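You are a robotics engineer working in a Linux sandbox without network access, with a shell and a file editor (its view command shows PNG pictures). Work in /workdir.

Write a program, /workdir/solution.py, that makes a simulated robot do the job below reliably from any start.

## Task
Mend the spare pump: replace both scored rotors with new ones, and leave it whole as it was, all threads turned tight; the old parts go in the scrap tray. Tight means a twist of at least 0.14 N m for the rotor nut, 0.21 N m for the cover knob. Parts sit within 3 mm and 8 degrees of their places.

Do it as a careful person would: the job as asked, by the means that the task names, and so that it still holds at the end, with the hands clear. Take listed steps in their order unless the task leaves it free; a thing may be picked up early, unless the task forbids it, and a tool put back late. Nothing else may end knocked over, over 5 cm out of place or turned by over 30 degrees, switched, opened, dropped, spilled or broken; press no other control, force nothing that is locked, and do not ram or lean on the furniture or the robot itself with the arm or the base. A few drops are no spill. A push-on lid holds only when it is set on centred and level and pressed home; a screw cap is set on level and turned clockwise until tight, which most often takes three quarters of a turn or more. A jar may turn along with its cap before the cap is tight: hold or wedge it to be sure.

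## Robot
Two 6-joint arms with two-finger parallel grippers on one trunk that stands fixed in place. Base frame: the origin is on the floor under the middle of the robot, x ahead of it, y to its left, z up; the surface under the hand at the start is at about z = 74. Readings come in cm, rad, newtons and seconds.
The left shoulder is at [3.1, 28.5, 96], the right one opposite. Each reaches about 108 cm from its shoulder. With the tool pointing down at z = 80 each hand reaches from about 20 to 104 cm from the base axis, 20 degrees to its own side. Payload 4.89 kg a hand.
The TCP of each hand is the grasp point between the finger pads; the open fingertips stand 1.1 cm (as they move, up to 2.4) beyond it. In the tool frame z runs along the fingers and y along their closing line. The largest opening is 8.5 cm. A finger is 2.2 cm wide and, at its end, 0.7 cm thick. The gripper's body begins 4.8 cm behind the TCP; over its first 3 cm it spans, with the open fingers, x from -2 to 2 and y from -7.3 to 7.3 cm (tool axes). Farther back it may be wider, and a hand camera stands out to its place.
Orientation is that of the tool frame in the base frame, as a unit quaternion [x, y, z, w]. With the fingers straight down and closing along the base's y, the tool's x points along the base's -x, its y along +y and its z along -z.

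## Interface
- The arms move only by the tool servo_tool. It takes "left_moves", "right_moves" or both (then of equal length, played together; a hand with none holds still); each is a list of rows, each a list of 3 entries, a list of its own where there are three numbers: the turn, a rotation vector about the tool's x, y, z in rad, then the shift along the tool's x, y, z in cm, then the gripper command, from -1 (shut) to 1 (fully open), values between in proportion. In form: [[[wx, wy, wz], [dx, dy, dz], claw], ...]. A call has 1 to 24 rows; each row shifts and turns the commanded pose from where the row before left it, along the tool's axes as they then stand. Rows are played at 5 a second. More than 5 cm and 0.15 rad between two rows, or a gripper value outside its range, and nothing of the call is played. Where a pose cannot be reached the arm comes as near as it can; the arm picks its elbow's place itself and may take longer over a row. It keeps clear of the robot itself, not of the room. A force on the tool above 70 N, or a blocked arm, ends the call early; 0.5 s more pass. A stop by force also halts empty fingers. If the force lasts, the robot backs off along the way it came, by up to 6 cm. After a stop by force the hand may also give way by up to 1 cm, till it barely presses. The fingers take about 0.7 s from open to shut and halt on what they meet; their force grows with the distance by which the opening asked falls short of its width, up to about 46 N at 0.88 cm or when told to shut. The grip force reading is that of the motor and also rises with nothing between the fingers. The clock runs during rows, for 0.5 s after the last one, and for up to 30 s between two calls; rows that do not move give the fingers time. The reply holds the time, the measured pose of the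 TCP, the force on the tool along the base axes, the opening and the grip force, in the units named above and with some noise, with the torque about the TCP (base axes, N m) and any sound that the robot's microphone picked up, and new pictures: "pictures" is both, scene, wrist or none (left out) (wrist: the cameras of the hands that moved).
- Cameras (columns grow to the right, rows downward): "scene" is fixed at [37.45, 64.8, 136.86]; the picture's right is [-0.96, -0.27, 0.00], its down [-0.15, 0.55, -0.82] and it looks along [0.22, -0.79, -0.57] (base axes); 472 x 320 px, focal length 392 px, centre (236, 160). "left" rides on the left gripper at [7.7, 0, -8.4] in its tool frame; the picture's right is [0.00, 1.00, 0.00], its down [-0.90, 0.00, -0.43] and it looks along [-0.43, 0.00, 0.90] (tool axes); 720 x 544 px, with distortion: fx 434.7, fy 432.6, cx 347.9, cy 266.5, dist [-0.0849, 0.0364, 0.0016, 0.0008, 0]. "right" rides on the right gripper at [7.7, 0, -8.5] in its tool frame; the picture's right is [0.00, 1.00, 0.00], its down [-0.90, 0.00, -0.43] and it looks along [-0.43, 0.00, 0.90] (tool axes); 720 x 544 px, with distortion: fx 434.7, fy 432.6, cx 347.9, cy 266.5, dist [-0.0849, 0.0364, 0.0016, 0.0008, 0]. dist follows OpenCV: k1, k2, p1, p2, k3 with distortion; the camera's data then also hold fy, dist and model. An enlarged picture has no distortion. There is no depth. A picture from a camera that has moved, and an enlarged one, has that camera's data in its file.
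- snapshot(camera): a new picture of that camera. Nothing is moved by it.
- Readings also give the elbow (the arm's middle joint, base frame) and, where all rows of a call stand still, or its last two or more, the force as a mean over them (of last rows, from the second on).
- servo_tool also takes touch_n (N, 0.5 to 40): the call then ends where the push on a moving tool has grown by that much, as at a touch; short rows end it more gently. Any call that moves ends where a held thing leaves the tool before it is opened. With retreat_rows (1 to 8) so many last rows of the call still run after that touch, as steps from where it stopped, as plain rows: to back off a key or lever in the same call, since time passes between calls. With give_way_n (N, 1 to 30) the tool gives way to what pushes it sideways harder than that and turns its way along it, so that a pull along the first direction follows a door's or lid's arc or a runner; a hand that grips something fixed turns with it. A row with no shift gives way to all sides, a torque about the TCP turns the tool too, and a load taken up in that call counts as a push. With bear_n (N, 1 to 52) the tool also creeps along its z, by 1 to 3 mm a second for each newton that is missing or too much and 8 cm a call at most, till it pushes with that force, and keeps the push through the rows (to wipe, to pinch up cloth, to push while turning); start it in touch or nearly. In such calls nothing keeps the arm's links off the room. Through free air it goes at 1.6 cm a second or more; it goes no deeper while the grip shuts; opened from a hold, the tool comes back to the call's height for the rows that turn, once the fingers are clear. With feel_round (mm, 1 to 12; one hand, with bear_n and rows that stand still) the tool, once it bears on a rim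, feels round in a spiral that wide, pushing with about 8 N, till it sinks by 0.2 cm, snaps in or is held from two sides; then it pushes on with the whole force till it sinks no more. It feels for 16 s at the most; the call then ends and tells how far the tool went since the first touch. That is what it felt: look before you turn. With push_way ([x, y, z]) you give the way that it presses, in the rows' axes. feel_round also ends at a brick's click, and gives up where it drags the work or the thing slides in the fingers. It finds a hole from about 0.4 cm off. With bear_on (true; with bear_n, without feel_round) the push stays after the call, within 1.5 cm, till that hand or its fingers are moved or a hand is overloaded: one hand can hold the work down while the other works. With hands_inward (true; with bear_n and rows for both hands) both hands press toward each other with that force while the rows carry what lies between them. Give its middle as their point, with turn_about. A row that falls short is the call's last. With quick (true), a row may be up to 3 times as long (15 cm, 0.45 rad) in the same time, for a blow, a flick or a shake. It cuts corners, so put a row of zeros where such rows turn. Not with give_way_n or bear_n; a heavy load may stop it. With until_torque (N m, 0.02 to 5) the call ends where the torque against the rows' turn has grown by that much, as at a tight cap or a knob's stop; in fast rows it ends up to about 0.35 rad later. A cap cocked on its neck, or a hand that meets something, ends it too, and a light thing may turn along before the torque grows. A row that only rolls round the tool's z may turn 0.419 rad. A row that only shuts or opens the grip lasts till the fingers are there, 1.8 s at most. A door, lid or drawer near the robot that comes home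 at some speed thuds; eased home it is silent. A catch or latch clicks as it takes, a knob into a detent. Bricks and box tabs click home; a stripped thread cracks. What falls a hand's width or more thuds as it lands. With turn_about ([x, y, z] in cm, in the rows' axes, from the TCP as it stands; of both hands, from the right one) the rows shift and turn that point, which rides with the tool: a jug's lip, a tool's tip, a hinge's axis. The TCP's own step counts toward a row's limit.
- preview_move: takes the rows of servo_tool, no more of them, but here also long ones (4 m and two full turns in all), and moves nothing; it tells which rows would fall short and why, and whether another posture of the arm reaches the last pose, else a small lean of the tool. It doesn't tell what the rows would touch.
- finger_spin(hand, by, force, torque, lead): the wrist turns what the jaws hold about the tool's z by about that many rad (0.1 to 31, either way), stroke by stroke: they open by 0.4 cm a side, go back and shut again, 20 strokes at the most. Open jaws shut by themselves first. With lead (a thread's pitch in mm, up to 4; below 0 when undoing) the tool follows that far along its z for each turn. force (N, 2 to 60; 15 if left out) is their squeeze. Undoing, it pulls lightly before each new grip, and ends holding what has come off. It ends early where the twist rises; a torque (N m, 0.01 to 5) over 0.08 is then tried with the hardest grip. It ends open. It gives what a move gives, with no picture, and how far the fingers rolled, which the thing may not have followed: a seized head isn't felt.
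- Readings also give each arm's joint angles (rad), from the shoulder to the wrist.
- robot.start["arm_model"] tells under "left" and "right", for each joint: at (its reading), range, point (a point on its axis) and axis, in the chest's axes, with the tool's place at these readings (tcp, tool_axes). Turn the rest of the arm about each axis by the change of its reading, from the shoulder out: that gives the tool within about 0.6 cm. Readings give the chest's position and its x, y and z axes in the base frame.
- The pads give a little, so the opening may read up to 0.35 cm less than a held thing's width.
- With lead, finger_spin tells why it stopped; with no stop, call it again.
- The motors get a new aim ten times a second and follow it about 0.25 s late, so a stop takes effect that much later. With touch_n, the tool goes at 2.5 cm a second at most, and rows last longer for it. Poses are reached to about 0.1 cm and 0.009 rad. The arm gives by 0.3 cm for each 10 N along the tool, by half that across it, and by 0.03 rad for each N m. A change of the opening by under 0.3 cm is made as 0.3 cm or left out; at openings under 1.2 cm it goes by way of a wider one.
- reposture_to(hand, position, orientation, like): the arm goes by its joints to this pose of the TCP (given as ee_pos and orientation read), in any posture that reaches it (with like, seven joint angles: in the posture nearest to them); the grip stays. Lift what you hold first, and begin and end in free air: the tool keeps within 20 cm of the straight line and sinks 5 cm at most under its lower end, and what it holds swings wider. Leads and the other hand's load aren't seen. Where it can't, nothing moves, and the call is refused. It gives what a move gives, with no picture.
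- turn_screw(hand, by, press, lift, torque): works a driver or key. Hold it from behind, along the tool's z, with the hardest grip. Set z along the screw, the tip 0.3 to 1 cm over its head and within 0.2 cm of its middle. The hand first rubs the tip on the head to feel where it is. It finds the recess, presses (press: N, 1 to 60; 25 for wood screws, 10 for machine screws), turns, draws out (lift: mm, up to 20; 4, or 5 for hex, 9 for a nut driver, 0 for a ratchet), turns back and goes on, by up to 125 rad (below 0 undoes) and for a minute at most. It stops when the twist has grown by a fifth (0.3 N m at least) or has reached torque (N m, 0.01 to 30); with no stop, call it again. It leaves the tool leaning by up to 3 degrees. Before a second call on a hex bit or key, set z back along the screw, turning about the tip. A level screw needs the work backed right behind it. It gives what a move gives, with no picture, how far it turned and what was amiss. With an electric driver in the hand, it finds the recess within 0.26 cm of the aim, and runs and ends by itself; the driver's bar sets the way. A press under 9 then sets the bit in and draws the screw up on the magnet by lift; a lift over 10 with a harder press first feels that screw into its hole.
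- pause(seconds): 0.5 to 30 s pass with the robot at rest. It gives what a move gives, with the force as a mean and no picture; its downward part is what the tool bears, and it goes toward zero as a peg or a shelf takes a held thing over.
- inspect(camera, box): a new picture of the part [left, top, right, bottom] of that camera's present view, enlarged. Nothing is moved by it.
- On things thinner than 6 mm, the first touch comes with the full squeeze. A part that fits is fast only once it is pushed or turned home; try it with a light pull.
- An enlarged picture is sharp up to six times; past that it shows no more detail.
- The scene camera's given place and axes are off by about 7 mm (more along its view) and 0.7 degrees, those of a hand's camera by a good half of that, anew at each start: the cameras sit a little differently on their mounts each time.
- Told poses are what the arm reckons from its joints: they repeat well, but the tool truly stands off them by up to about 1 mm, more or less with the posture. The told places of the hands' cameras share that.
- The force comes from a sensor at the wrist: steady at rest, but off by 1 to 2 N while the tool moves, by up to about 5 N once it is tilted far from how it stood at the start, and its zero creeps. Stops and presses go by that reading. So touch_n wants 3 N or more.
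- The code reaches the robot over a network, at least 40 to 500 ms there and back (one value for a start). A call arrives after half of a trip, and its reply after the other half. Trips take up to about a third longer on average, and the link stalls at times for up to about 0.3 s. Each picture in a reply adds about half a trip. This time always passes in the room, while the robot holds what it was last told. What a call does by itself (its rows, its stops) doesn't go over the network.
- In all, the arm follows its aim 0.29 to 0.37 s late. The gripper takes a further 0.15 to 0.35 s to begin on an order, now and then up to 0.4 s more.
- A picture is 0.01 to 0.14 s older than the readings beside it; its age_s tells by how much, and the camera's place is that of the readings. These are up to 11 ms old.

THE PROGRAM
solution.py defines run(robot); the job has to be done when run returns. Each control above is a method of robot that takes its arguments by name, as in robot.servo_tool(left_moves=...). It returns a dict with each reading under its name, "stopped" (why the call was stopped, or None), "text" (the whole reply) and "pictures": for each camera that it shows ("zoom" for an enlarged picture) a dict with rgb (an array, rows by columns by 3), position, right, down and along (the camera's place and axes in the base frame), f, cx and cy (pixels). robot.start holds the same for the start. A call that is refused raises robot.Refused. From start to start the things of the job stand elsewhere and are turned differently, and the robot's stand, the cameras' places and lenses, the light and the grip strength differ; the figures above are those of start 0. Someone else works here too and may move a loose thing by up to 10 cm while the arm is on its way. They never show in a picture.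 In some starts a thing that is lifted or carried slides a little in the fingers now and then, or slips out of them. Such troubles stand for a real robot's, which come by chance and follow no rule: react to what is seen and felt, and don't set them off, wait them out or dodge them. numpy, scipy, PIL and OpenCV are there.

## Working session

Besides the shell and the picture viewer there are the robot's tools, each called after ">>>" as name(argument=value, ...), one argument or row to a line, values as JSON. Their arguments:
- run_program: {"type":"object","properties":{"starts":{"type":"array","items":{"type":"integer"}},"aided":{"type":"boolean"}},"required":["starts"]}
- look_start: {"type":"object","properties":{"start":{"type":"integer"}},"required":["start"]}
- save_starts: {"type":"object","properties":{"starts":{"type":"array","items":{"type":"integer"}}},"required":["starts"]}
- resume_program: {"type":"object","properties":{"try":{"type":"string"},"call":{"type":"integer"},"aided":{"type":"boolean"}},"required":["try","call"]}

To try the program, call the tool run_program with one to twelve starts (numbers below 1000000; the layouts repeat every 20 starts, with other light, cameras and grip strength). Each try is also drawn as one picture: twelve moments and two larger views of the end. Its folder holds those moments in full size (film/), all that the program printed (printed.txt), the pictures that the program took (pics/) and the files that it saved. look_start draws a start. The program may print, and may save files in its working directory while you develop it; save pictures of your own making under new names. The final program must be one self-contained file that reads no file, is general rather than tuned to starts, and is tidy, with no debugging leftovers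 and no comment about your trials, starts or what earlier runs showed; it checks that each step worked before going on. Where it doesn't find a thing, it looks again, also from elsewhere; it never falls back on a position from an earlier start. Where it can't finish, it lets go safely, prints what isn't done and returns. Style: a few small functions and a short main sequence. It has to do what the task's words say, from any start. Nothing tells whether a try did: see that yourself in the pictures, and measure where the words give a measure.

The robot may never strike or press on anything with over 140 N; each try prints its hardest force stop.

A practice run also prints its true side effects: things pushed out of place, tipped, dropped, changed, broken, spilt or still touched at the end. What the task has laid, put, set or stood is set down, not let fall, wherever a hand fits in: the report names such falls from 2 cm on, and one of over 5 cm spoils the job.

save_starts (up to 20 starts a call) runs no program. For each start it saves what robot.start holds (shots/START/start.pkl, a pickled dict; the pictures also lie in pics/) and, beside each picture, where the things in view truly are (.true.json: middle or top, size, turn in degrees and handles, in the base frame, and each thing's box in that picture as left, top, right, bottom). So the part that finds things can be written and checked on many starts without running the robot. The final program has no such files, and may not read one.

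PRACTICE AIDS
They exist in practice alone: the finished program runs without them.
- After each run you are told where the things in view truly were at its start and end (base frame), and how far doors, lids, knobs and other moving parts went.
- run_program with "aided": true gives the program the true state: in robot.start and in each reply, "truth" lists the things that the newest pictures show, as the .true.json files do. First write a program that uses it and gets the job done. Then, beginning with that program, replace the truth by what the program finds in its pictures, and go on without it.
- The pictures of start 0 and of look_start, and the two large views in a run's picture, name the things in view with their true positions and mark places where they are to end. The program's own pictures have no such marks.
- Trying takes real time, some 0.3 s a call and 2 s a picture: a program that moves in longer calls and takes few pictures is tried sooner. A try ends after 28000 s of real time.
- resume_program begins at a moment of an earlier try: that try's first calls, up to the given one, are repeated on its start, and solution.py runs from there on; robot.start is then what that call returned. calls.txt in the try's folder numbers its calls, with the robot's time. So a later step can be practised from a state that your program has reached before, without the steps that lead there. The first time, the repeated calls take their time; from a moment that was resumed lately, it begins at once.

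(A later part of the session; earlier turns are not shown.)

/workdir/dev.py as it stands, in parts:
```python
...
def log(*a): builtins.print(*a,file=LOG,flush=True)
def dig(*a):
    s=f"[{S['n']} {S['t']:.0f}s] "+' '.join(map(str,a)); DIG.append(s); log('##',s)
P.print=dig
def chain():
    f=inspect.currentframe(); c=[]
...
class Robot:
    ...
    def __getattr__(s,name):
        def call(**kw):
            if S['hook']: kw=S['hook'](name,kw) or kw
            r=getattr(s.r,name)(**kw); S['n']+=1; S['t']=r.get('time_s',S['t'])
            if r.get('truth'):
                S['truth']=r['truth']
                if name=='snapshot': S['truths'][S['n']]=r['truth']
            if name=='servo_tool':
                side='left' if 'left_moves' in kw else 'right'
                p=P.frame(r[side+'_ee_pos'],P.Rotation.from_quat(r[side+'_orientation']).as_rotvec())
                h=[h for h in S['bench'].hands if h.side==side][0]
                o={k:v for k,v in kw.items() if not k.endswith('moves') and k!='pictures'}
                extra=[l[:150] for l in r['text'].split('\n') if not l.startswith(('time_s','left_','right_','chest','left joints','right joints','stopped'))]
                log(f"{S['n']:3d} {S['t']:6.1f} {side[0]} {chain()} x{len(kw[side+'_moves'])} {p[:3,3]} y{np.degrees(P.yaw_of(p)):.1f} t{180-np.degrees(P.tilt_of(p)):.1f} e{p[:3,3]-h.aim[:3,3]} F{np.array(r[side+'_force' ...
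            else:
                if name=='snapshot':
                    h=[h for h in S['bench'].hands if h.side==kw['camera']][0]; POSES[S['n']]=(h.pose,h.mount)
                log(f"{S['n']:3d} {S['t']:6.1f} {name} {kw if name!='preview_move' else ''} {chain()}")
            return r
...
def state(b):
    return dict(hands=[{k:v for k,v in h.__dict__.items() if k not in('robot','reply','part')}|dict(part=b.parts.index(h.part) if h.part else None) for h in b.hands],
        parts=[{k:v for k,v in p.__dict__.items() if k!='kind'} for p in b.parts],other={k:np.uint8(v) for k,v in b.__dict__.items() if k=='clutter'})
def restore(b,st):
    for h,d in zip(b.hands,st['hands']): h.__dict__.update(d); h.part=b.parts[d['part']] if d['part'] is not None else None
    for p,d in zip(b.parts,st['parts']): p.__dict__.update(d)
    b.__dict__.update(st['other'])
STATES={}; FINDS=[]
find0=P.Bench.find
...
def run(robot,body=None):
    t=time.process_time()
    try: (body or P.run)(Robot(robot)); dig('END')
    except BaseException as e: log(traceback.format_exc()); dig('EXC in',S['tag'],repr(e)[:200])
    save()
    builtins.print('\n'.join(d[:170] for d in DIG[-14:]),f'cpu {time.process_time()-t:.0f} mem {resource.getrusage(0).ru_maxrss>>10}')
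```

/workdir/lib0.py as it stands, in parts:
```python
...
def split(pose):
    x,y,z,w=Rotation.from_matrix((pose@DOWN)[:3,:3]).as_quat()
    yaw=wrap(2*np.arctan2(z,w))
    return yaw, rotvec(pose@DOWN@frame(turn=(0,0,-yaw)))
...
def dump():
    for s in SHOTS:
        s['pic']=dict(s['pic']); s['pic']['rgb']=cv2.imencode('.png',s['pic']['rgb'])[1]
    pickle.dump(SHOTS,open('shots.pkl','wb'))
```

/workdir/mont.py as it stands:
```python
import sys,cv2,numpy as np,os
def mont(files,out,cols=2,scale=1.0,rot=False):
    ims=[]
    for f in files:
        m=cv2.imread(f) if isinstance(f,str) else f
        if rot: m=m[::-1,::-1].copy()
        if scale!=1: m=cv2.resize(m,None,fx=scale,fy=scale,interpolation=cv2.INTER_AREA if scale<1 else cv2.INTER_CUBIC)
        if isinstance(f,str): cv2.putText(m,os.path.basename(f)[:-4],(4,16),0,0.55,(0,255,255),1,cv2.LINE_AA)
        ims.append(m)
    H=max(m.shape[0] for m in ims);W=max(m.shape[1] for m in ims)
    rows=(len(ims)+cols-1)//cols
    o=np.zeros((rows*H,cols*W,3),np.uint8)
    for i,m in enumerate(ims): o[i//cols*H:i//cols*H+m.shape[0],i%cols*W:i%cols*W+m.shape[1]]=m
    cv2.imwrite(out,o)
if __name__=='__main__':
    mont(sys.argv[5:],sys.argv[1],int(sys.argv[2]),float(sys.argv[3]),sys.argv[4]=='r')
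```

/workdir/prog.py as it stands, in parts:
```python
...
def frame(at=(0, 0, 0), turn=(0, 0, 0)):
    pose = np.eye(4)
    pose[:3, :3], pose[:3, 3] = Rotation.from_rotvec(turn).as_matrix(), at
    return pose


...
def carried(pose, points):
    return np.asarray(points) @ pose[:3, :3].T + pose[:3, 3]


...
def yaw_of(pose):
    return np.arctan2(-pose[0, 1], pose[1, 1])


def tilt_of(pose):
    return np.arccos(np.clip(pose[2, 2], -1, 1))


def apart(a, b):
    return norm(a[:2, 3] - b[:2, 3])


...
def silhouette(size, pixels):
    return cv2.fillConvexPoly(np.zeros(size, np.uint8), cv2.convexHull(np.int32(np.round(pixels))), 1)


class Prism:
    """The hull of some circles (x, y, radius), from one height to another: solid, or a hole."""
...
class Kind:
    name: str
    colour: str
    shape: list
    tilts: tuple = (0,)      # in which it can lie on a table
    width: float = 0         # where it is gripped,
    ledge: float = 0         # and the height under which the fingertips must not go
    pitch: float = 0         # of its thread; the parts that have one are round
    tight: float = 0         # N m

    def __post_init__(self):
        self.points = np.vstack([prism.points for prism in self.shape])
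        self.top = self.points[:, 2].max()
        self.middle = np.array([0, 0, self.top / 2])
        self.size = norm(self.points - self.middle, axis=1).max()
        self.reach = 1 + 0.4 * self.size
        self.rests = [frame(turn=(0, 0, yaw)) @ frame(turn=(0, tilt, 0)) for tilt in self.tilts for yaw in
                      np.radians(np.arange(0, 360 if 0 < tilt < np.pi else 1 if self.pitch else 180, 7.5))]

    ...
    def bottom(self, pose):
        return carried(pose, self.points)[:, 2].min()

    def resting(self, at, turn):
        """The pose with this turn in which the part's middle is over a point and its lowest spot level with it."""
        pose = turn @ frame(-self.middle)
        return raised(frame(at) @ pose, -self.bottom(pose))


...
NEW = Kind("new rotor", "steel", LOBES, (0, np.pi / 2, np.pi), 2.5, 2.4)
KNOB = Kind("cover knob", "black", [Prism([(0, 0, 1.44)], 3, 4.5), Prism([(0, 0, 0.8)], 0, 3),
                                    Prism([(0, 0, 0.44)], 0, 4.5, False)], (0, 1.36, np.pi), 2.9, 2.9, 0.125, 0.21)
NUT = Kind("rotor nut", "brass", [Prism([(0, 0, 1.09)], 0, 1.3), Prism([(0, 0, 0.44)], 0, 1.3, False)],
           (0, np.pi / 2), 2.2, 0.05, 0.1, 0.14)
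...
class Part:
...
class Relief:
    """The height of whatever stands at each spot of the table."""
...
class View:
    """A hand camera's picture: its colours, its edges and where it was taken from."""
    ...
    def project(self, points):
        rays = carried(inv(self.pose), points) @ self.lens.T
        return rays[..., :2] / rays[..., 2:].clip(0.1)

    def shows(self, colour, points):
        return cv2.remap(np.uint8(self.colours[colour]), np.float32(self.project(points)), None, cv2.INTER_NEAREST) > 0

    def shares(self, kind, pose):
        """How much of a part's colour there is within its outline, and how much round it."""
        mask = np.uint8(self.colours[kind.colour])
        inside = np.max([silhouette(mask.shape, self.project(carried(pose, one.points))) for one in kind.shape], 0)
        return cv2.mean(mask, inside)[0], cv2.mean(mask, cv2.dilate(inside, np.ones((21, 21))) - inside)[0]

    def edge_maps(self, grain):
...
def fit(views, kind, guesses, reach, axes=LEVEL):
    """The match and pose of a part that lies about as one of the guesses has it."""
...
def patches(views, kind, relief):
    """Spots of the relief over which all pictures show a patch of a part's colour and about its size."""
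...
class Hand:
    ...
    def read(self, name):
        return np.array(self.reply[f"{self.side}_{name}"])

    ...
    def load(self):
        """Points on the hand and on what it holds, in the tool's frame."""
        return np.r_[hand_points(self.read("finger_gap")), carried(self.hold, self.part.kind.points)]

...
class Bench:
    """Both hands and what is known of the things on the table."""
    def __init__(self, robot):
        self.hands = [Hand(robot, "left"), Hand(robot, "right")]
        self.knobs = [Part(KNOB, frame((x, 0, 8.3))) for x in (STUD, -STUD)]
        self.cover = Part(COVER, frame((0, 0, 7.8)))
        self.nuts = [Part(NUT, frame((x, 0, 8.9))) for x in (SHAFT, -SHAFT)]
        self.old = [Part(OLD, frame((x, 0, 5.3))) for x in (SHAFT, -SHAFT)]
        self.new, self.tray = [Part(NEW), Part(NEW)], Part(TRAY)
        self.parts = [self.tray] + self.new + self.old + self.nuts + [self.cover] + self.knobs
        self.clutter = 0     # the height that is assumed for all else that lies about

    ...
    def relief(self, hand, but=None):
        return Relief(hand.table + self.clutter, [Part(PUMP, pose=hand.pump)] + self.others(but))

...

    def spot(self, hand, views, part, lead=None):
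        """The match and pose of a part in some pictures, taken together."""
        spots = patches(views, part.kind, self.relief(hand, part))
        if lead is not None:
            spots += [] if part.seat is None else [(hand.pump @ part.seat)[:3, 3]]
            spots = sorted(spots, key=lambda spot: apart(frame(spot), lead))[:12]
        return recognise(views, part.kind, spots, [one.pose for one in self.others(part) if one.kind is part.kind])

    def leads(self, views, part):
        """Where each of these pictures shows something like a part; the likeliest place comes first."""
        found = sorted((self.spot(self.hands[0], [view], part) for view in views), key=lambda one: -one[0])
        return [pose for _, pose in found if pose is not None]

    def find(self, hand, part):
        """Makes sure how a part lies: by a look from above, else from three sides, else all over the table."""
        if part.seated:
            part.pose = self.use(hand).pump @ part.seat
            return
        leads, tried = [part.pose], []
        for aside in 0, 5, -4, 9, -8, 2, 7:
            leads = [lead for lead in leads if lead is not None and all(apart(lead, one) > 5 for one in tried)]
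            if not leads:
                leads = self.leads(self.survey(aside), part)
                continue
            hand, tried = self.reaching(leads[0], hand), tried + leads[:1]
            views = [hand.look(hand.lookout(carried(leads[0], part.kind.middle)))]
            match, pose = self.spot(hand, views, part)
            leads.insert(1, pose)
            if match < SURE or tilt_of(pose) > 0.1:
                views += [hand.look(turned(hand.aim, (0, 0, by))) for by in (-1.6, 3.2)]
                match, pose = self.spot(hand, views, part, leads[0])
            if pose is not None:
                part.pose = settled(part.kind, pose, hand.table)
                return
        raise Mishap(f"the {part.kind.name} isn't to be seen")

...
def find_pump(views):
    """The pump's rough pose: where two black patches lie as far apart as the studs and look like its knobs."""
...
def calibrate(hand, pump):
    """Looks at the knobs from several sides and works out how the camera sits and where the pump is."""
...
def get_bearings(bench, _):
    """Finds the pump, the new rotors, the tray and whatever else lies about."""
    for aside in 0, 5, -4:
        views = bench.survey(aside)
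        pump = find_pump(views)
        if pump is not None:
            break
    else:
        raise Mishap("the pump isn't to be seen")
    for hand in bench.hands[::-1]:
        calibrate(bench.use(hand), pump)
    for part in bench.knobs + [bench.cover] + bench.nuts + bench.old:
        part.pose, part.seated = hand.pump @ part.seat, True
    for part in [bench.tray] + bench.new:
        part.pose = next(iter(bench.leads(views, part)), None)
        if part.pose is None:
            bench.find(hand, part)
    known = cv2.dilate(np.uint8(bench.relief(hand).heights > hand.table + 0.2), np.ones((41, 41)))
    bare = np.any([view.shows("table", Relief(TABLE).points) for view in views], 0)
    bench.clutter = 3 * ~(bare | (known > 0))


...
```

View /workdir/runs/018_start116/film.png

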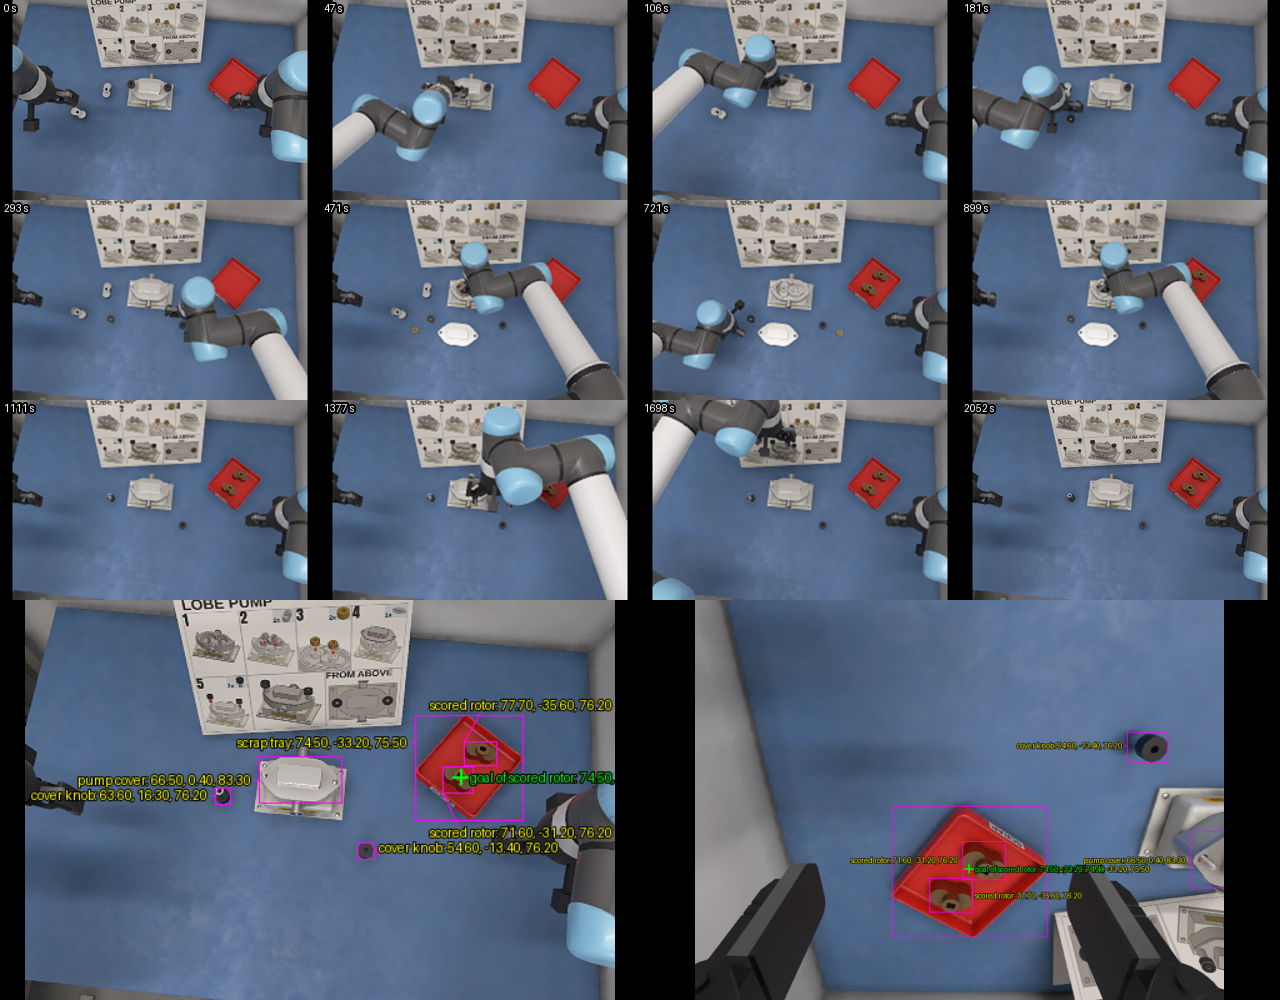

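```bash
cd /workdir && P=runs/018_start116/pics; python mont.py v/a.png 3 0.62 r $P/456_left.png $P/460_left.png $P/464_left.png $P/466_left.png $P/468_left.png $P/471_left.png $P/485_left.png $P/487_left.png $P/489_left.png; ls runs/018_start100/pics | grep png | tr '\n' ' ' | cut -c600-1300; echo;  ls runs/018_start114/pics | grep png | tr '\n' ' ' | cut -c600-1300
```

```text
ng 1049_right.png 1052_left.png 1054_left.png 1056_left.png 1058_left.png 105_left.png 1060_left.png 1062_left.png 1065_right.png 1067_right.png 1069_right.png 153_right.png 174_left.png 217_left.png 264_right.png 266_right.png 268_right.png 270_right.png 287_right.png 289_right.png 291_right.png 308_right.png 310_right.png 314_left.png 318_left.png 331_left.png 336_left.png 343_left.png 347_left.png 366_left.png 370_left.png 410_right.png 414_right.png 455_left.png 459_left.png 476_left.png 480_left.png 492_left.png 494_left.png 497_left.png 499_left.png 501_left.png 503_left.png 506_right.png 508_right.png 510_right.png 513_left.png 515_left.png 517_left.png 520_right.png 522_right.png 524_

 1046_right.png 1048_right.png 1051_left.png 1053_left.png 1055_left.png 1058_right.png 1060_right.png 1062_right.png 1065_left.png 1067_left.png 1069_left.png 1071_left.png 1073_left.png 1075_left.png 1079_right.png 1081_right.png 1083_right.png 1086_left.png 1088_left.png 1090_left.png 1093_right.png 1095_right.png 1097_right.png 1099_right.png 1101_right.png 1103_right.png 1106_left.png 1108_left.png 1110_left.png 1113_right.png 1115_right.png 1117_right.png 1119_right.png 1121_right.png 1123_right.png 1126_left.png 1128_left.png 1130_left.png 1133_right.png 1136_right.png 1138_right.png 1141_left.png 1143_left.png 1145_left.png 1148_right.png 1150_right.png 1152_right.png 1155_left.png 11
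```

View /workdir/v/a.png

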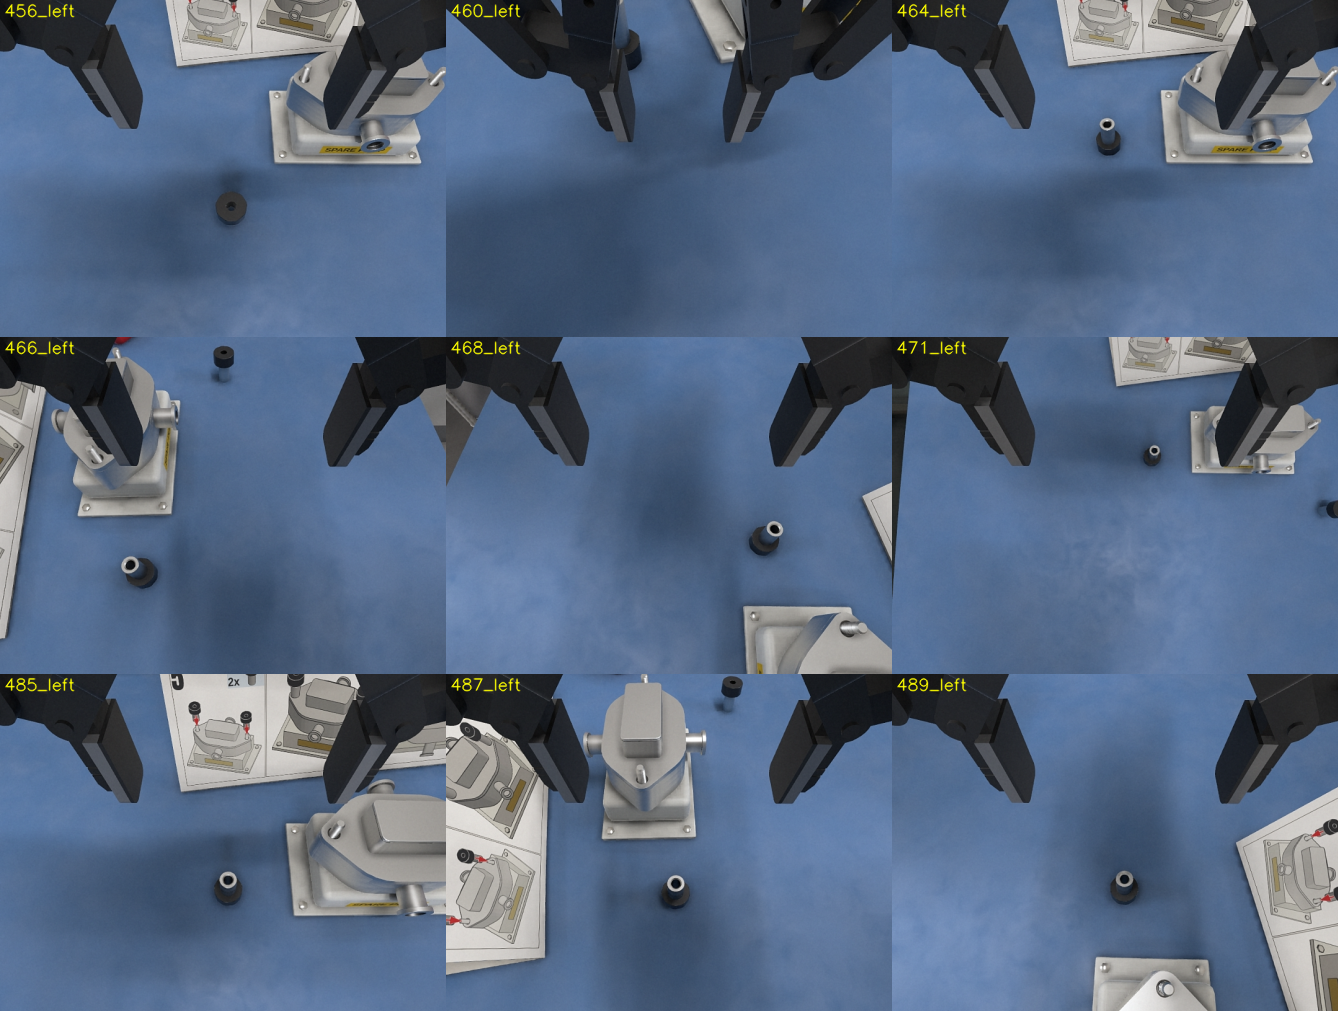

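```bash
cd /workdir && ls runs/018_start114/pics | grep png | sort -n | tr '\n' ' ' | cut -c650-1100; P=runs/018_start100/pics; python mont.py v/a.png 3 0.62 r $P/480_left.png $P/492_left.png $P/494_left.png $P/497_left.png $P/499_left.png $P/501_left.png $P/503_left.png $P/513_left.png $P/515_left.png
```

```text
04_right.png 506_right.png 508_right.png 511_left.png 513_left.png 515_left.png 518_right.png 520_right.png 522_right.png 524_right.png 526_right.png 528_right.png 532_left.png 534_left.png 536_left.png 539_right.png 541_right.png 543_right.png 546_left.png 548_left.png 550_left.png 553_right.png 555_right.png 557_right.png 560_left.png 562_left.png 564_left.png 568_right.png 570_right.png 572_right.png 575_left.png 577_left.png 579_left.png 582_r
```

View /workdir/v/a.png

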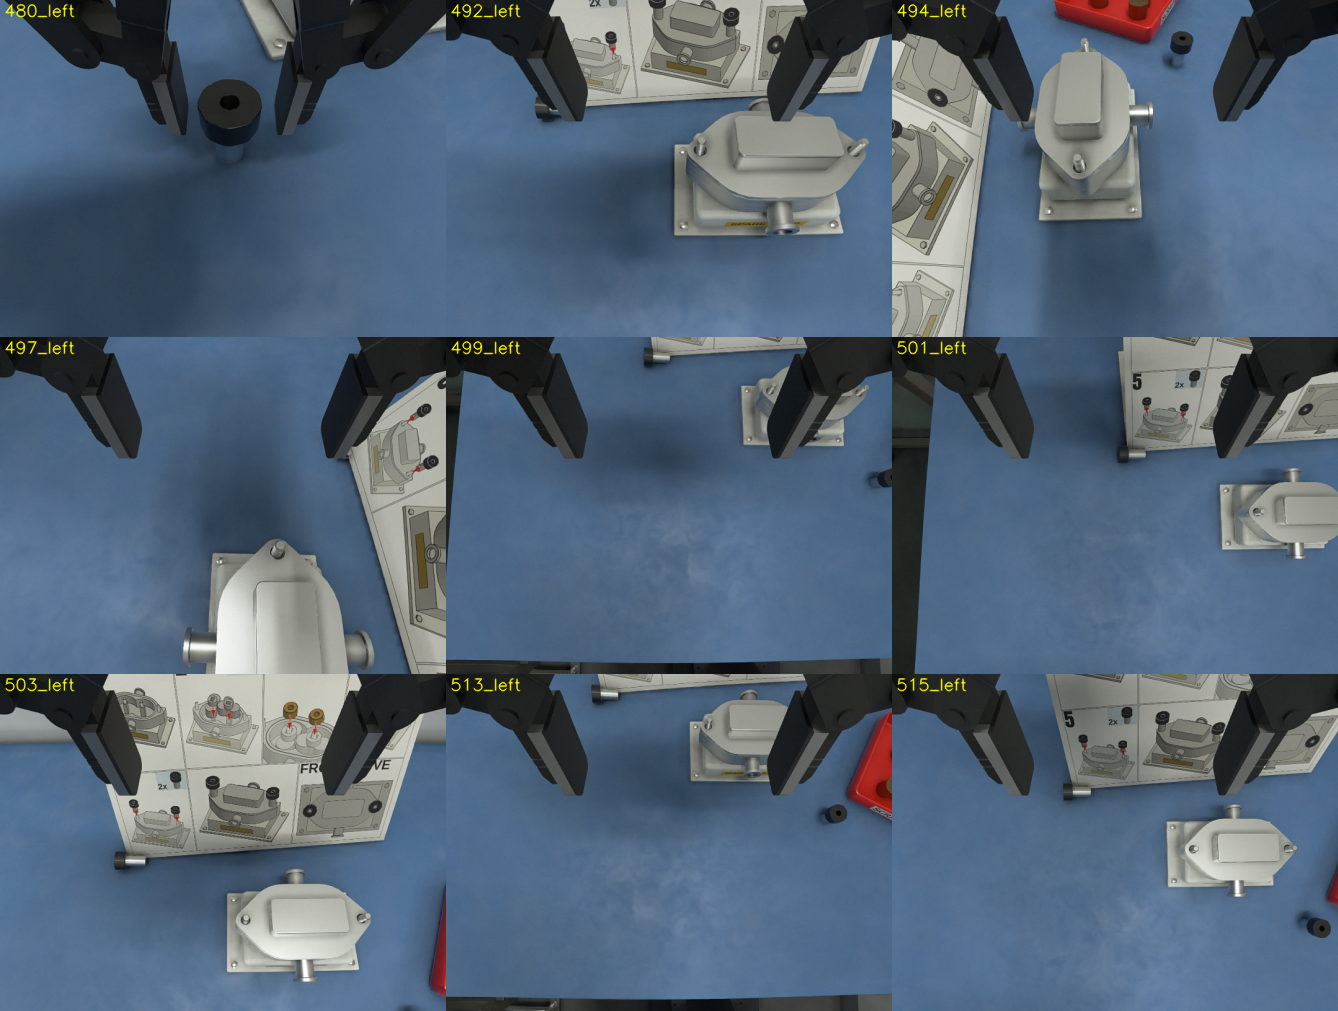

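```bash
cd /workdir && ls runs/018_start114/pics | grep png | sort -n | tr '\n' ' ' | cut -c480-700; P=runs/018_start114/pics; F=$(ls $P | grep png | sort -n | awk -F_ '$1>=504 && $1<=528' | head -9 | sed "s#^#$P/#"); python mont.py v/a.png 3 0.62 r $F
```

```text
_right.png 307_left.png 312_left.png 327_left.png 332_left.png 345_left.png 349_left.png 390_right.png 394_right.png 441_left.png 445_left.png 462_left.png 466_left.png 504_right.png 506_right.png 508_right.png 511_left.p
```

View /workdir/v/a.png

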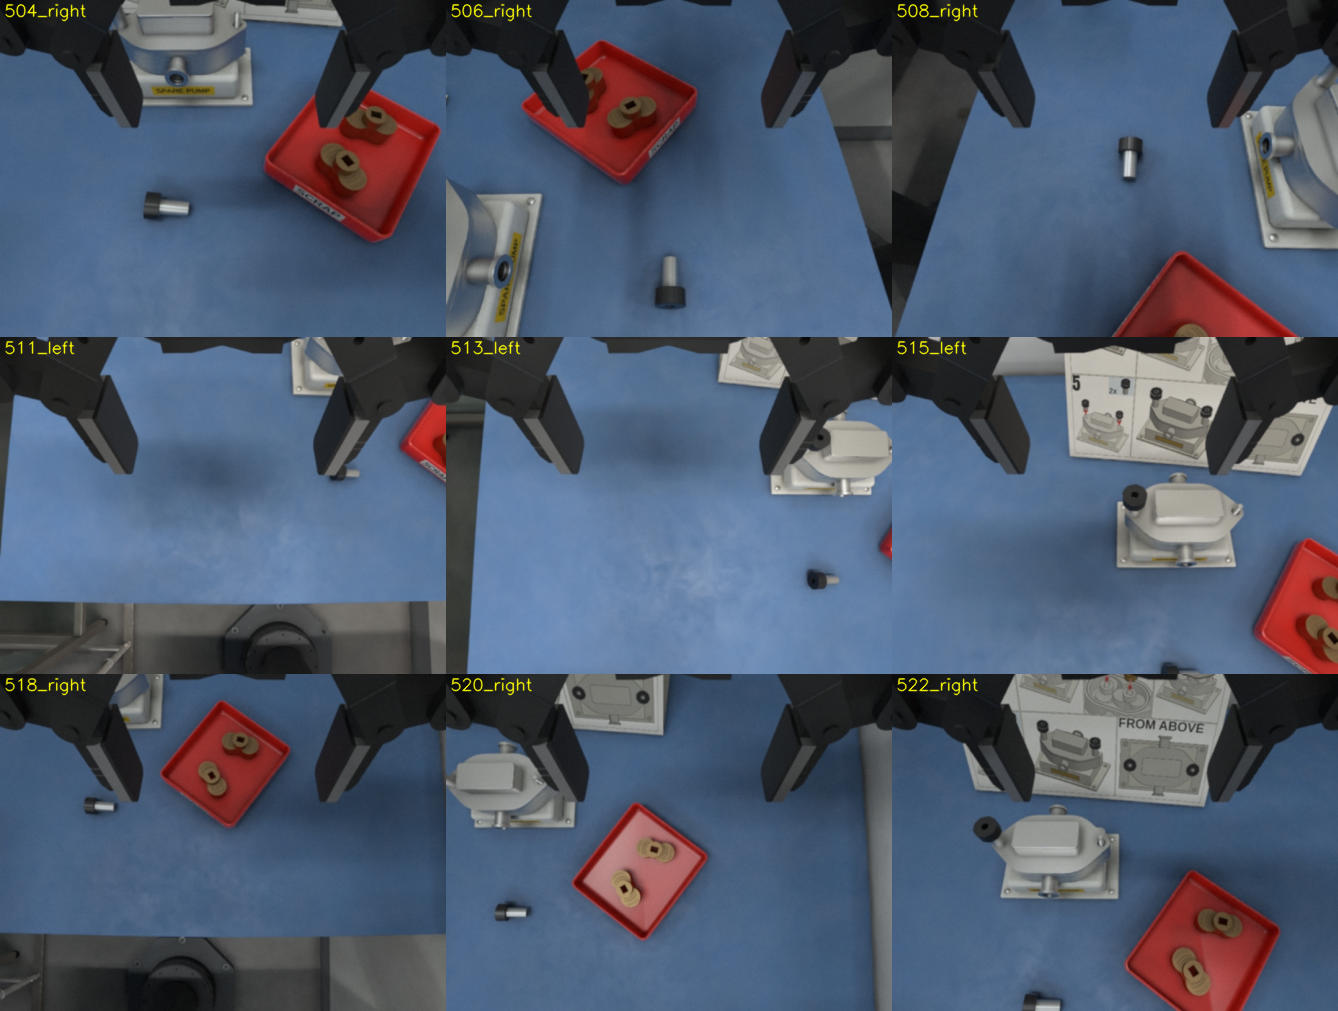

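```bash
cd /workdir && cat > off.py <<'E'
"""Offline replay of an unlogged run's pictures."""
import prog as P, numpy as np, glob, os, sh, pickle, cv2, json
np.set_printoptions(precision=2,suppress=True,linewidth=200)
def told(d): return np.r_[np.transpose([d[k] for k in ("right","down","along","position")]),[[0,0,0,1]]]
def files(run): return sorted((int(f.split('_')[0]),f.split('_')[1][:-4]) for f in map(os.path.basename,glob.glob(f'runs/{run}/pics/*.png')) if not f.startswith('000'))
class H:
    def __init__(s,run,side,fs): s.run,s.side,s.fs,s.mount,s.sign=run,side,list(fs),np.eye(4),1 if side=='left' else -1
    def go(s,*a): pass
    def look(s,pose=None): return s.view(s.fs.pop(0)[0])
    def view(s,n): d=sh.pic(s.run,n,s.side); return P.View(d,told(d)@s.mount)
    @property
    def table(s): return s.pump[2,3]
def hands(run):
    fs=files(run); hs={'right':H(run,'right',fs[6:13]),'left':H(run,'left',fs[13:20])}
    c=f'runs/{run}/cal.pkl'
    if not os.path.exists(c):
        pump=P.find_pump([hs[s].view(n) for n,s in fs[:6]])
        for h in hs.values(): P.calibrate(h,pump)
        pickle.dump({k:(h.mount,h.pump) for k,h in hs.items()},open(c,'wb'))
    for k,v in pickle.load(open(c,'rb')).items(): hs[k].mount,hs[k].pump=v
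    return hs
def ps(p): return f"{p[:3,3]} y{np.degrees(P.yaw_of(p)):.1f} t{np.degrees(P.tilt_of(p)):.1f}"
E
cat > t33.py <<'E'
from off import *
for run,side,ns,at in (('018_start114','right',(504,506,508),(61.5,1.2)),('018_start116','left',(485,487,489),(63.6,16.3)),('018_start116','left',(464,466,468),(63.6,16.3)),('018_start100','left',(503,),(81.9,24.5)),('018_start100','left',(501,),(81.9,24.5))):
    h=hands(run)[side]; vs=[h.view(n) for n in ns]; rel=P.Relief(h.table,[P.Part(P.PUMP,pose=h.pump)])
    print(run,ns)
    for V in [vs[:1],vs][:len(vs)]:
        sp=[s for s in P.patches(V,P.KNOB,rel) if np.linalg.norm(s[:2]-at)<6]; print(' patches',sp)
        for s in sp or [np.r_[at,h.table]]:
            m,p=P.fit(V,P.KNOB,[P.KNOB.resting(s,t) for t in P.KNOB.rests],P.KNOB.reach,P.LEVEL if len(V)==1 else P.FREE)
            print('  ',len(V),round(m,2),ps(p),P.carried(p,P.KNOB.middle),'bottom',round(P.KNOB.bottom(p)-h.table,2),np.array([v.shares(P.KNOB,p) for v in V]).tolist().__repr__()[:0],np.mean([v.shares(P.KNOB,p) for v in V],0))
E
python t33.py
```

```text
018_start114 (504, 506, 508)
 patches [array([61.4 ,  2.6 , 73.89])]
   1 0.64 [61.46 -0.88 74.68] y89.2 t77.9 [61.49  1.32 75.15] bottom 0.0  [0.37 0.  ]
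 patches [array([62.  ,  2.6 , 73.89])]
   3 0.63 [61.47 -0.89 74.68] y90.9 t78.1 [61.51  1.31 75.14] bottom -0.01  [0.35 0.  ]
018_start116 (485, 487, 489)
 patches [array([62.8 , 16.  , 74.09])]
   1 0.72 [63.56 16.21 78.59] y4.0 t180.0 [63.56 16.21 76.34] bottom -0.0  [0.42 0.  ]
 patches []
   3 0.72 [63.57 16.23 78.57] y-5.8 t179.8 [63.56 16.24 76.32] bottom -0.03  [0.42 0.  ]
018_start116 (464, 466, 468)
 patches [array([62.2 , 15.8 , 74.09])]
   1 0.78 [63.54 16.24 78.59] y5.5 t180.0 [63.54 16.24 76.34] bottom -0.0  [0.3 0. ]
 patches []
   3 0.75 [63.57 16.25 78.52] y2.2 t179.4 [63.59 16.26 76.27] bottom -0.09  [0.36 0.  ]
018_start100 (503,)
 patches [array([82.  , 25.4 , 73.93])]
   1 0.68 [82.11 22.26 74.71] y95.7 t77.9 [81.89 24.44 75.18] bottom -0.0  [0.38 0.09]
018_start100 (501,)
 patches [array([85.  , 20.6 , 73.93]), array([82.2 , 24.8 , 73.93])]
   1 0.4 [81.55 22.81 74.71] y-3.3 t77.9 [83.75 22.69 75.18] bottom -0.0  [0.12 0.16]
   1 0.63 [82.06 22.23 74.71] y94.8 t77.9 [81.88 24.43 75.18] bottom -0.0  [0.38 0.11]
```

```bash
cd /workdir && cat > t34.py <<'E'
import pickle,numpy as np,cv2,mont,prog as P
ims=[]
for s in (4,6,2,11,13,9):
    st=pickle.load(open(f'runs/017_start{s}/states.pkl','rb'))['take_off 8'][1]
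    kinds=[P.TRAY,P.NEW,P.NEW]
    r=P.Relief(74+st['other']['clutter'],[P.Part(P.PUMP,pose=st['hands'][0]['pump'])]+[P.Part(k,pose=p['pose']) for k,p in zip(kinds,st['parts'])])
    m=np.uint8(np.clip((r.heights-74)*25,0,255)).T[::-1,::-1]
    m=cv2.cvtColor(np.ascontiguousarray(m),cv2.COLOR_GRAY2BGR)
    for x in range(40,111,10): cv2.putText(m,str(x),(2,int((111-x)/0.2)),0,0.4,(0,255,255))
    for y in range(-50,51,10): cv2.putText(m,str(y),(int((55-y)/0.2)-8,400),0,0.4,(0,255,255))
    ims.append(m)
mont.mont(ims,'v/a.png',3,0.8)
E
python t34.py
```

```text
(no output)
```

View /workdir/v/a.png

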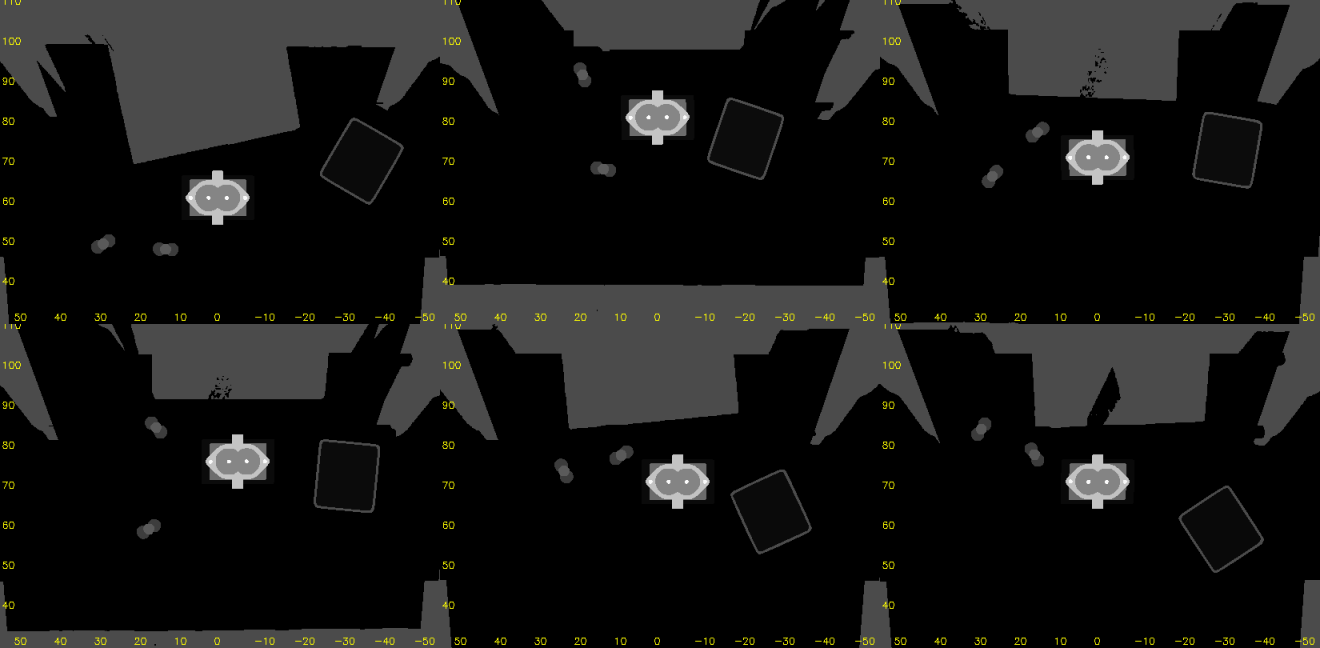

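```bash
cd /workdir && python - <<'E'
s=open('prog.py').read()
def rep(a,b):
    global s
    assert s.count(a)==1,(s.count(a),a)
    s=s.replace(a,b)
rep('''    tight: float = 0         # N m
''','''    tight: float = 0         # N m
    bare: tuple = ()         # pieces of its shape that have another colour
''')
rep('''KNOB = Kind("cover knob", "black", [Prism([(0, 0, 1.44)], 3, 4.5), Prism([(0, 0, 0.8)], 0, 3),
                                    Prism([(0, 0, 0.44)], 0, 4.5, False)], (0, 1.36, np.pi), 2.9, 2.9, 0.125, 0.21)
''','''STEM = Prism([(0, 0, 0.8)], 0, 3)
KNOB = Kind("cover knob", "black", [Prism([(0, 0, 1.44)], 3, 4.5), STEM, Prism([(0, 0, 0.44)], 0, 4.5, False)],
            (0, 1.36, np.pi), 2.9, 2.9, 0.125, 0.21, (STEM,))
''')
rep('''        inside = np.max([silhouette(mask.shape, self.project(carried(pose, one.points))) for one in kind.shape], 0)
        return cv2.mean(mask, inside)[0], cv2.mean(mask, cv2.dilate(inside, np.ones((21, 21))) - inside)[0]
''','''        pieces = {one: silhouette(mask.shape, self.project(carried(pose, one.points))) for one in kind.shape}
        whole = np.max(list(pieces.values()), 0)
        inside, around = whole - sum(pieces[one] for one in kind.bare), cv2.dilate(whole, np.ones((21, 21))) - whole
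        return cv2.mean(mask, inside)[0], cv2.mean(mask, around)[0]
''')
rep('''    def spot(self, hand, views, part, lead=None):
        """The match and pose of a part in some pictures, taken together."""
        spots = patches(views, part.kind, self.relief(hand, part))
        if lead is not None:
            spots += [] if part.seat is None else [(hand.pump @ part.seat)[:3, 3]]
            spots = sorted(spots, key=lambda spot: apart(frame(spot), lead))[:12]
''','''    def spot(self, hand, views, part, hints=()):
        """The match and pose of a part in some pictures, taken together; hints are poses that it may have."""
        spots = [at for at in patches(views, part.kind, self.relief(hand, part)) if at[2] < hand.table + 11]
        if hints:
            spots += [np.r_[carried(pose, part.kind.middle)[:2], part.kind.bottom(pose)] for pose in hints]
            spots += [] if part.seat is None else [(hand.pump @ part.seat)[:3, 3]]
            spots = sorted(spots, key=lambda spot: apart(frame(spot), hints[0]))[:12]
''')
rep('''match, pose = self.spot(hand, views, part, leads[0])''','''match, pose = self.spot(hand, views, part, [lead for lead in leads[:2] if lead is not None])''')
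rep('''    bench.clutter = 3 * ~(bare | (known > 0))
''','''    free = cv2.morphologyEx(bare | known, cv2.MORPH_OPEN, np.ones((9, 9)))
    bench.clutter = 1.5 * Relief.CELL * cv2.distanceTransform(1 - free, cv2.DIST_L2, 5)
''')
rep('''# the height that is assumed for all else that lies about''','''# the height of all else on the table, which is taken to rise steeply from its edge''')
open('prog.py','w').write(s)

d=open('dev.py').read()
d=d.replace("other={k:np.uint8(v) for","other={k:np.float16(v) for")
d=d.replace("b.__dict__.update(st['other'])","b.__dict__.update({k:np.float32(v) for k,v in st['other'].items()})")
d=d.replace('''            r=getattr(s.r,name)(**kw); S['n']+=1;''','''            dropped=False
            if name=='servo_tool' and S.get('fuse') is not None:
                key=[k for k in kw if k.endswith('moves')][0]; rows=kw[key]
                if S['fuse']<len(rows):
                    claw=min(1,(S['gap']+0.7)/4.25-1); kw={key:[[a,b,c if i<S['fuse'] else claw] for i,(a,b,c) in enumerate(rows)]}; dropped=True; S['fuse']=None
                else: S['fuse']-=len(rows)
            if dropped:
                s.r.servo_tool(**kw); S['n']+=1; kw={key:[[[0,0,0],[0,0,0],claw]]*2+[[[0,0,0],[0,0,0],-1]]*5}; log('DROP')
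            r=getattr(s.r,name)(**kw); S['n']+=1;''')
d=d.replace('''STATES={}; FINDS=[]''','''carry0=P.carry
def carry(b,h,goal):
    rng=S.get('rng')
    if rng is not None and rng.random()<S['p'].get(h.part.kind.name,0) and S.get('dropped',{}).get(S['tag'],0)<2:
        S['fuse']=int(rng.integers(2,36)); S['gap']=float(h.read('finger_gap'))
    try: carry0(b,h,goal)
    except P.Mishap: S.setdefault('dropped',{}); S['dropped'][S['tag']]=S['dropped'].get(S['tag'],0)+1; raise
    finally: S['fuse']=None
P.carry=carry
def drops(robot,seed=0,**p):
    S['rng']=np.random.default_rng([seed,int(abs(robot.start['left_ee_pos'][0]*robot.start['right_ee_pos'][1])*1000)]); S['p']={k.replace('_',' '):v for k,v in p.items()}
STATES={}; FINDS=[]''')
d=d.replace('''DIG.append(s); log('##',s)
''','''DIG.append(s); log('##',s)
    if sum('to be seen' in x for x in DIG)>=2 and 'Mishap' in s: raise SystemExit
''')
d=d.replace('''builtins.print('\\n'.join(d[:170] for d in DIG[-14:])''','''builtins.print(' '.join(d.replace('Mishap: the ','').replace(' slipped out of the fingers.','~')[:170] for d in DIG[-20:])''')
d+='''
def manual(robot,run,name,poses):
    """Builds the state of an unlogged run: poses maps part index -> (x,y) on the table; all others are seated."""
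    import off
    hs=off.hands(run); b=P.Bench(robot); fs=off.files(run)
    for h in b.hands:
        n=[f[0] for f in fs if f[1]==h.side][0]; st=off.sh.pic(run,0,h.side)
        h.mount=NOMINAL@hs[h.side].mount; h.pump=hs[h.side].pump
    views=[hs[s].view(n) for n,s in fs[:6]]
    for i,p in enumerate(b.parts):
        if i in poses: p.pose=P.frame((*poses[i][:2],74),(0,0,np.radians(poses[i][2]) if len(poses[i])>2 else 0))
        elif p.seat is not None: p.pose,p.seated=h.pump@p.seat,True
    known=cv2.dilate(np.uint8(b.relief(h).heights>h.table+0.2),np.ones((41,41)))
    bare=np.any([v.shows('table',P.Relief(74).points) for v in views],0)
    b.clutter=0.3*cv2.distanceTransform(1-cv2.morphologyEx(bare|known,cv2.MORPH_OPEN,np.ones((9,9))),cv2.DIST_L2,5)
    S['state']=state(b); S['skip']=name
NOMINAL=P.frame((7.7,0,-8.45),(-0.349,-0.349,1.542))
'''
open('dev.py','w').write(d)
E
python t33.py; awk 'length>120{print FILENAME": "FNR}' prog.py; for s in 100 116 114; do python - $s <<'E'
import sys,off
r='018_start'+sys.argv[1]; fs=off.files(r); ns=[int(l.split()[0]) for l in open(f'runs/{r}/calls.txt') if 'snapshot' in l]
print(r,len(fs),len(ns),[(n,f[0]) for n,f in zip(ns,fs) if 455<f[0]<510])
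E
done
```

```text
018_start114 (504, 506, 508)
 patches [array([61.4 ,  2.6 , 73.89])]
   1 0.64 [61.46 -0.88 74.68] y89.2 t77.9 [61.49  1.32 75.15] bottom 0.0  [0.67 0.  ]
 patches [array([62.  ,  2.6 , 73.89])]
   3 0.63 [61.47 -0.89 74.68] y90.9 t78.1 [61.51  1.31 75.14] bottom -0.01  [0.58 0.  ]
018_start116 (485, 487, 489)
 patches [array([62.8 , 16.  , 74.09])]
   1 0.72 [63.56 16.21 78.59] y4.0 t180.0 [63.56 16.21 76.34] bottom -0.0  [0.63 0.  ]
 patches []
   3 0.72 [63.57 16.23 78.57] y-5.8 t179.8 [63.56 16.24 76.32] bottom -0.03  [0.62 0.  ]
018_start116 (464, 466, 468)
 patches [array([62.2 , 15.8 , 74.09])]
   1 0.78 [63.54 16.24 78.59] y5.5 t180.0 [63.54 16.24 76.34] bottom -0.0  [0.45 0.  ]
 patches []
   3 0.75 [63.57 16.25 78.52] y2.2 t179.4 [63.59 16.26 76.27] bottom -0.09  [0.52 0.  ]
018_start100 (503,)
 patches [array([82.  , 25.4 , 73.93])]
   1 0.68 [82.11 22.26 74.71] y95.7 t77.9 [81.89 24.44 75.18] bottom -0.0  [0.66 0.09]
018_start100 (501,)
 patches [array([85.  , 20.6 , 73.93]), array([82.2 , 24.8 , 73.93])]
   1 0.4 [81.55 22.81 74.71] y-3.3 t77.9 [83.75 22.69 75.18] bottom -0.0  [0.06 0.16]
   1 0.63 [82.06 22.23 74.71] y94.8 t77.9 [81.88 24.43 75.18] bottom -0.0  [0.46 0.11]
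018_start100 296 296 [(407, 459), (423, 476), (427, 480), (439, 492), (441, 494), (443, 497), (445, 499), (447, 501), (449, 503), (452, 506), (454, 508)]
018_start116 276 276 [(403, 456), (407, 460), (411, 464), (413, 466), (415, 468), (417, 471), (419, 473), (421, 475), (424, 478), (426, 480), (428, 482), (431, 485), (433, 487), (435, 489), (437, 491), (439, 493), (441, 495), (444, 498), (446, 501), (448, 503), (451, 506), (453, 508)]
018_start114 336 336 [(409, 462), (413, 466), (449, 504), (451, 506), (453, 508)]
```

```bash
cd /workdir && cat > t35.py <<'E'
from off import *
import mont
ims=[]
for run,side,n,at in (('018_start114','right',504,(61.5,1.2)),('018_start114','right',508,(61.5,1.2)),('018_start116','left',464,(63.6,16.3)),('018_start116','left',487,(63.6,16.3)),('018_start100','left',501,(81.9,24.5)),('018_start100','left',480,(59.5,14.5))):
    h=hands(run)[side]; v=h.view(n); d=sh.pic(run,n,side)
    rgb=cv2.undistort(np.float32(d['rgb']),v.lens,np.array(d['dist']))
    r,g,b=np.log(cv2.GaussianBlur(rgb,None,1.5)+10).transpose(2,0,1)
    rosy,yellow,light=(t-np.median(t[b-r>0.3]) for t in (r-g,g-b,(r+g+b)/3))
    u,w=np.int32(v.project(np.r_[at,75.5])); sl=np.s_[max(0,w-60):w+60,max(0,u-60):u+60]
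    tab=(rosy+yellow<0.12)&(rgb.min(2)>0)
    print(run,n,'table light pct',np.percentile(light[tab],[0.1,1,5]),'crop min',light[sl].min())
    row=[np.uint8(rgb[sl][...,::-1]),np.dstack([np.uint8(v.colours['black'][sl])*255]*3),cv2.applyColorMap(np.uint8(np.clip(-light[sl]*200,0,255)),cv2.COLORMAP_JET),cv2.applyColorMap(np.uint8(np.clip((rosy+yellow)[sl]*320,0,255)),cv2.COLORMAP_JET)]
    ims+=[cv2.resize(x,(200,200),interpolation=0) for x in row]
mont.mont(ims,'v/a.png',8)
E
python t35.py
```

```text
018_start114 504 table light pct [-0.76 -0.52 -0.33] crop min -1.001157
018_start114 508 table light pct [-0.79 -0.52 -0.28] crop min -1.2291923
018_start116 464 table light pct [-0.74 -0.3  -0.26] crop min -1.6927767
018_start116 487 table light pct [-1.18 -0.45 -0.34] crop min -1.7718849
018_start100 501 table light pct [-0.84 -0.54 -0.33] crop min -1.300437
018_start100 480 table light pct [-1.29 -0.58 -0.34] crop min -1.9800041
```

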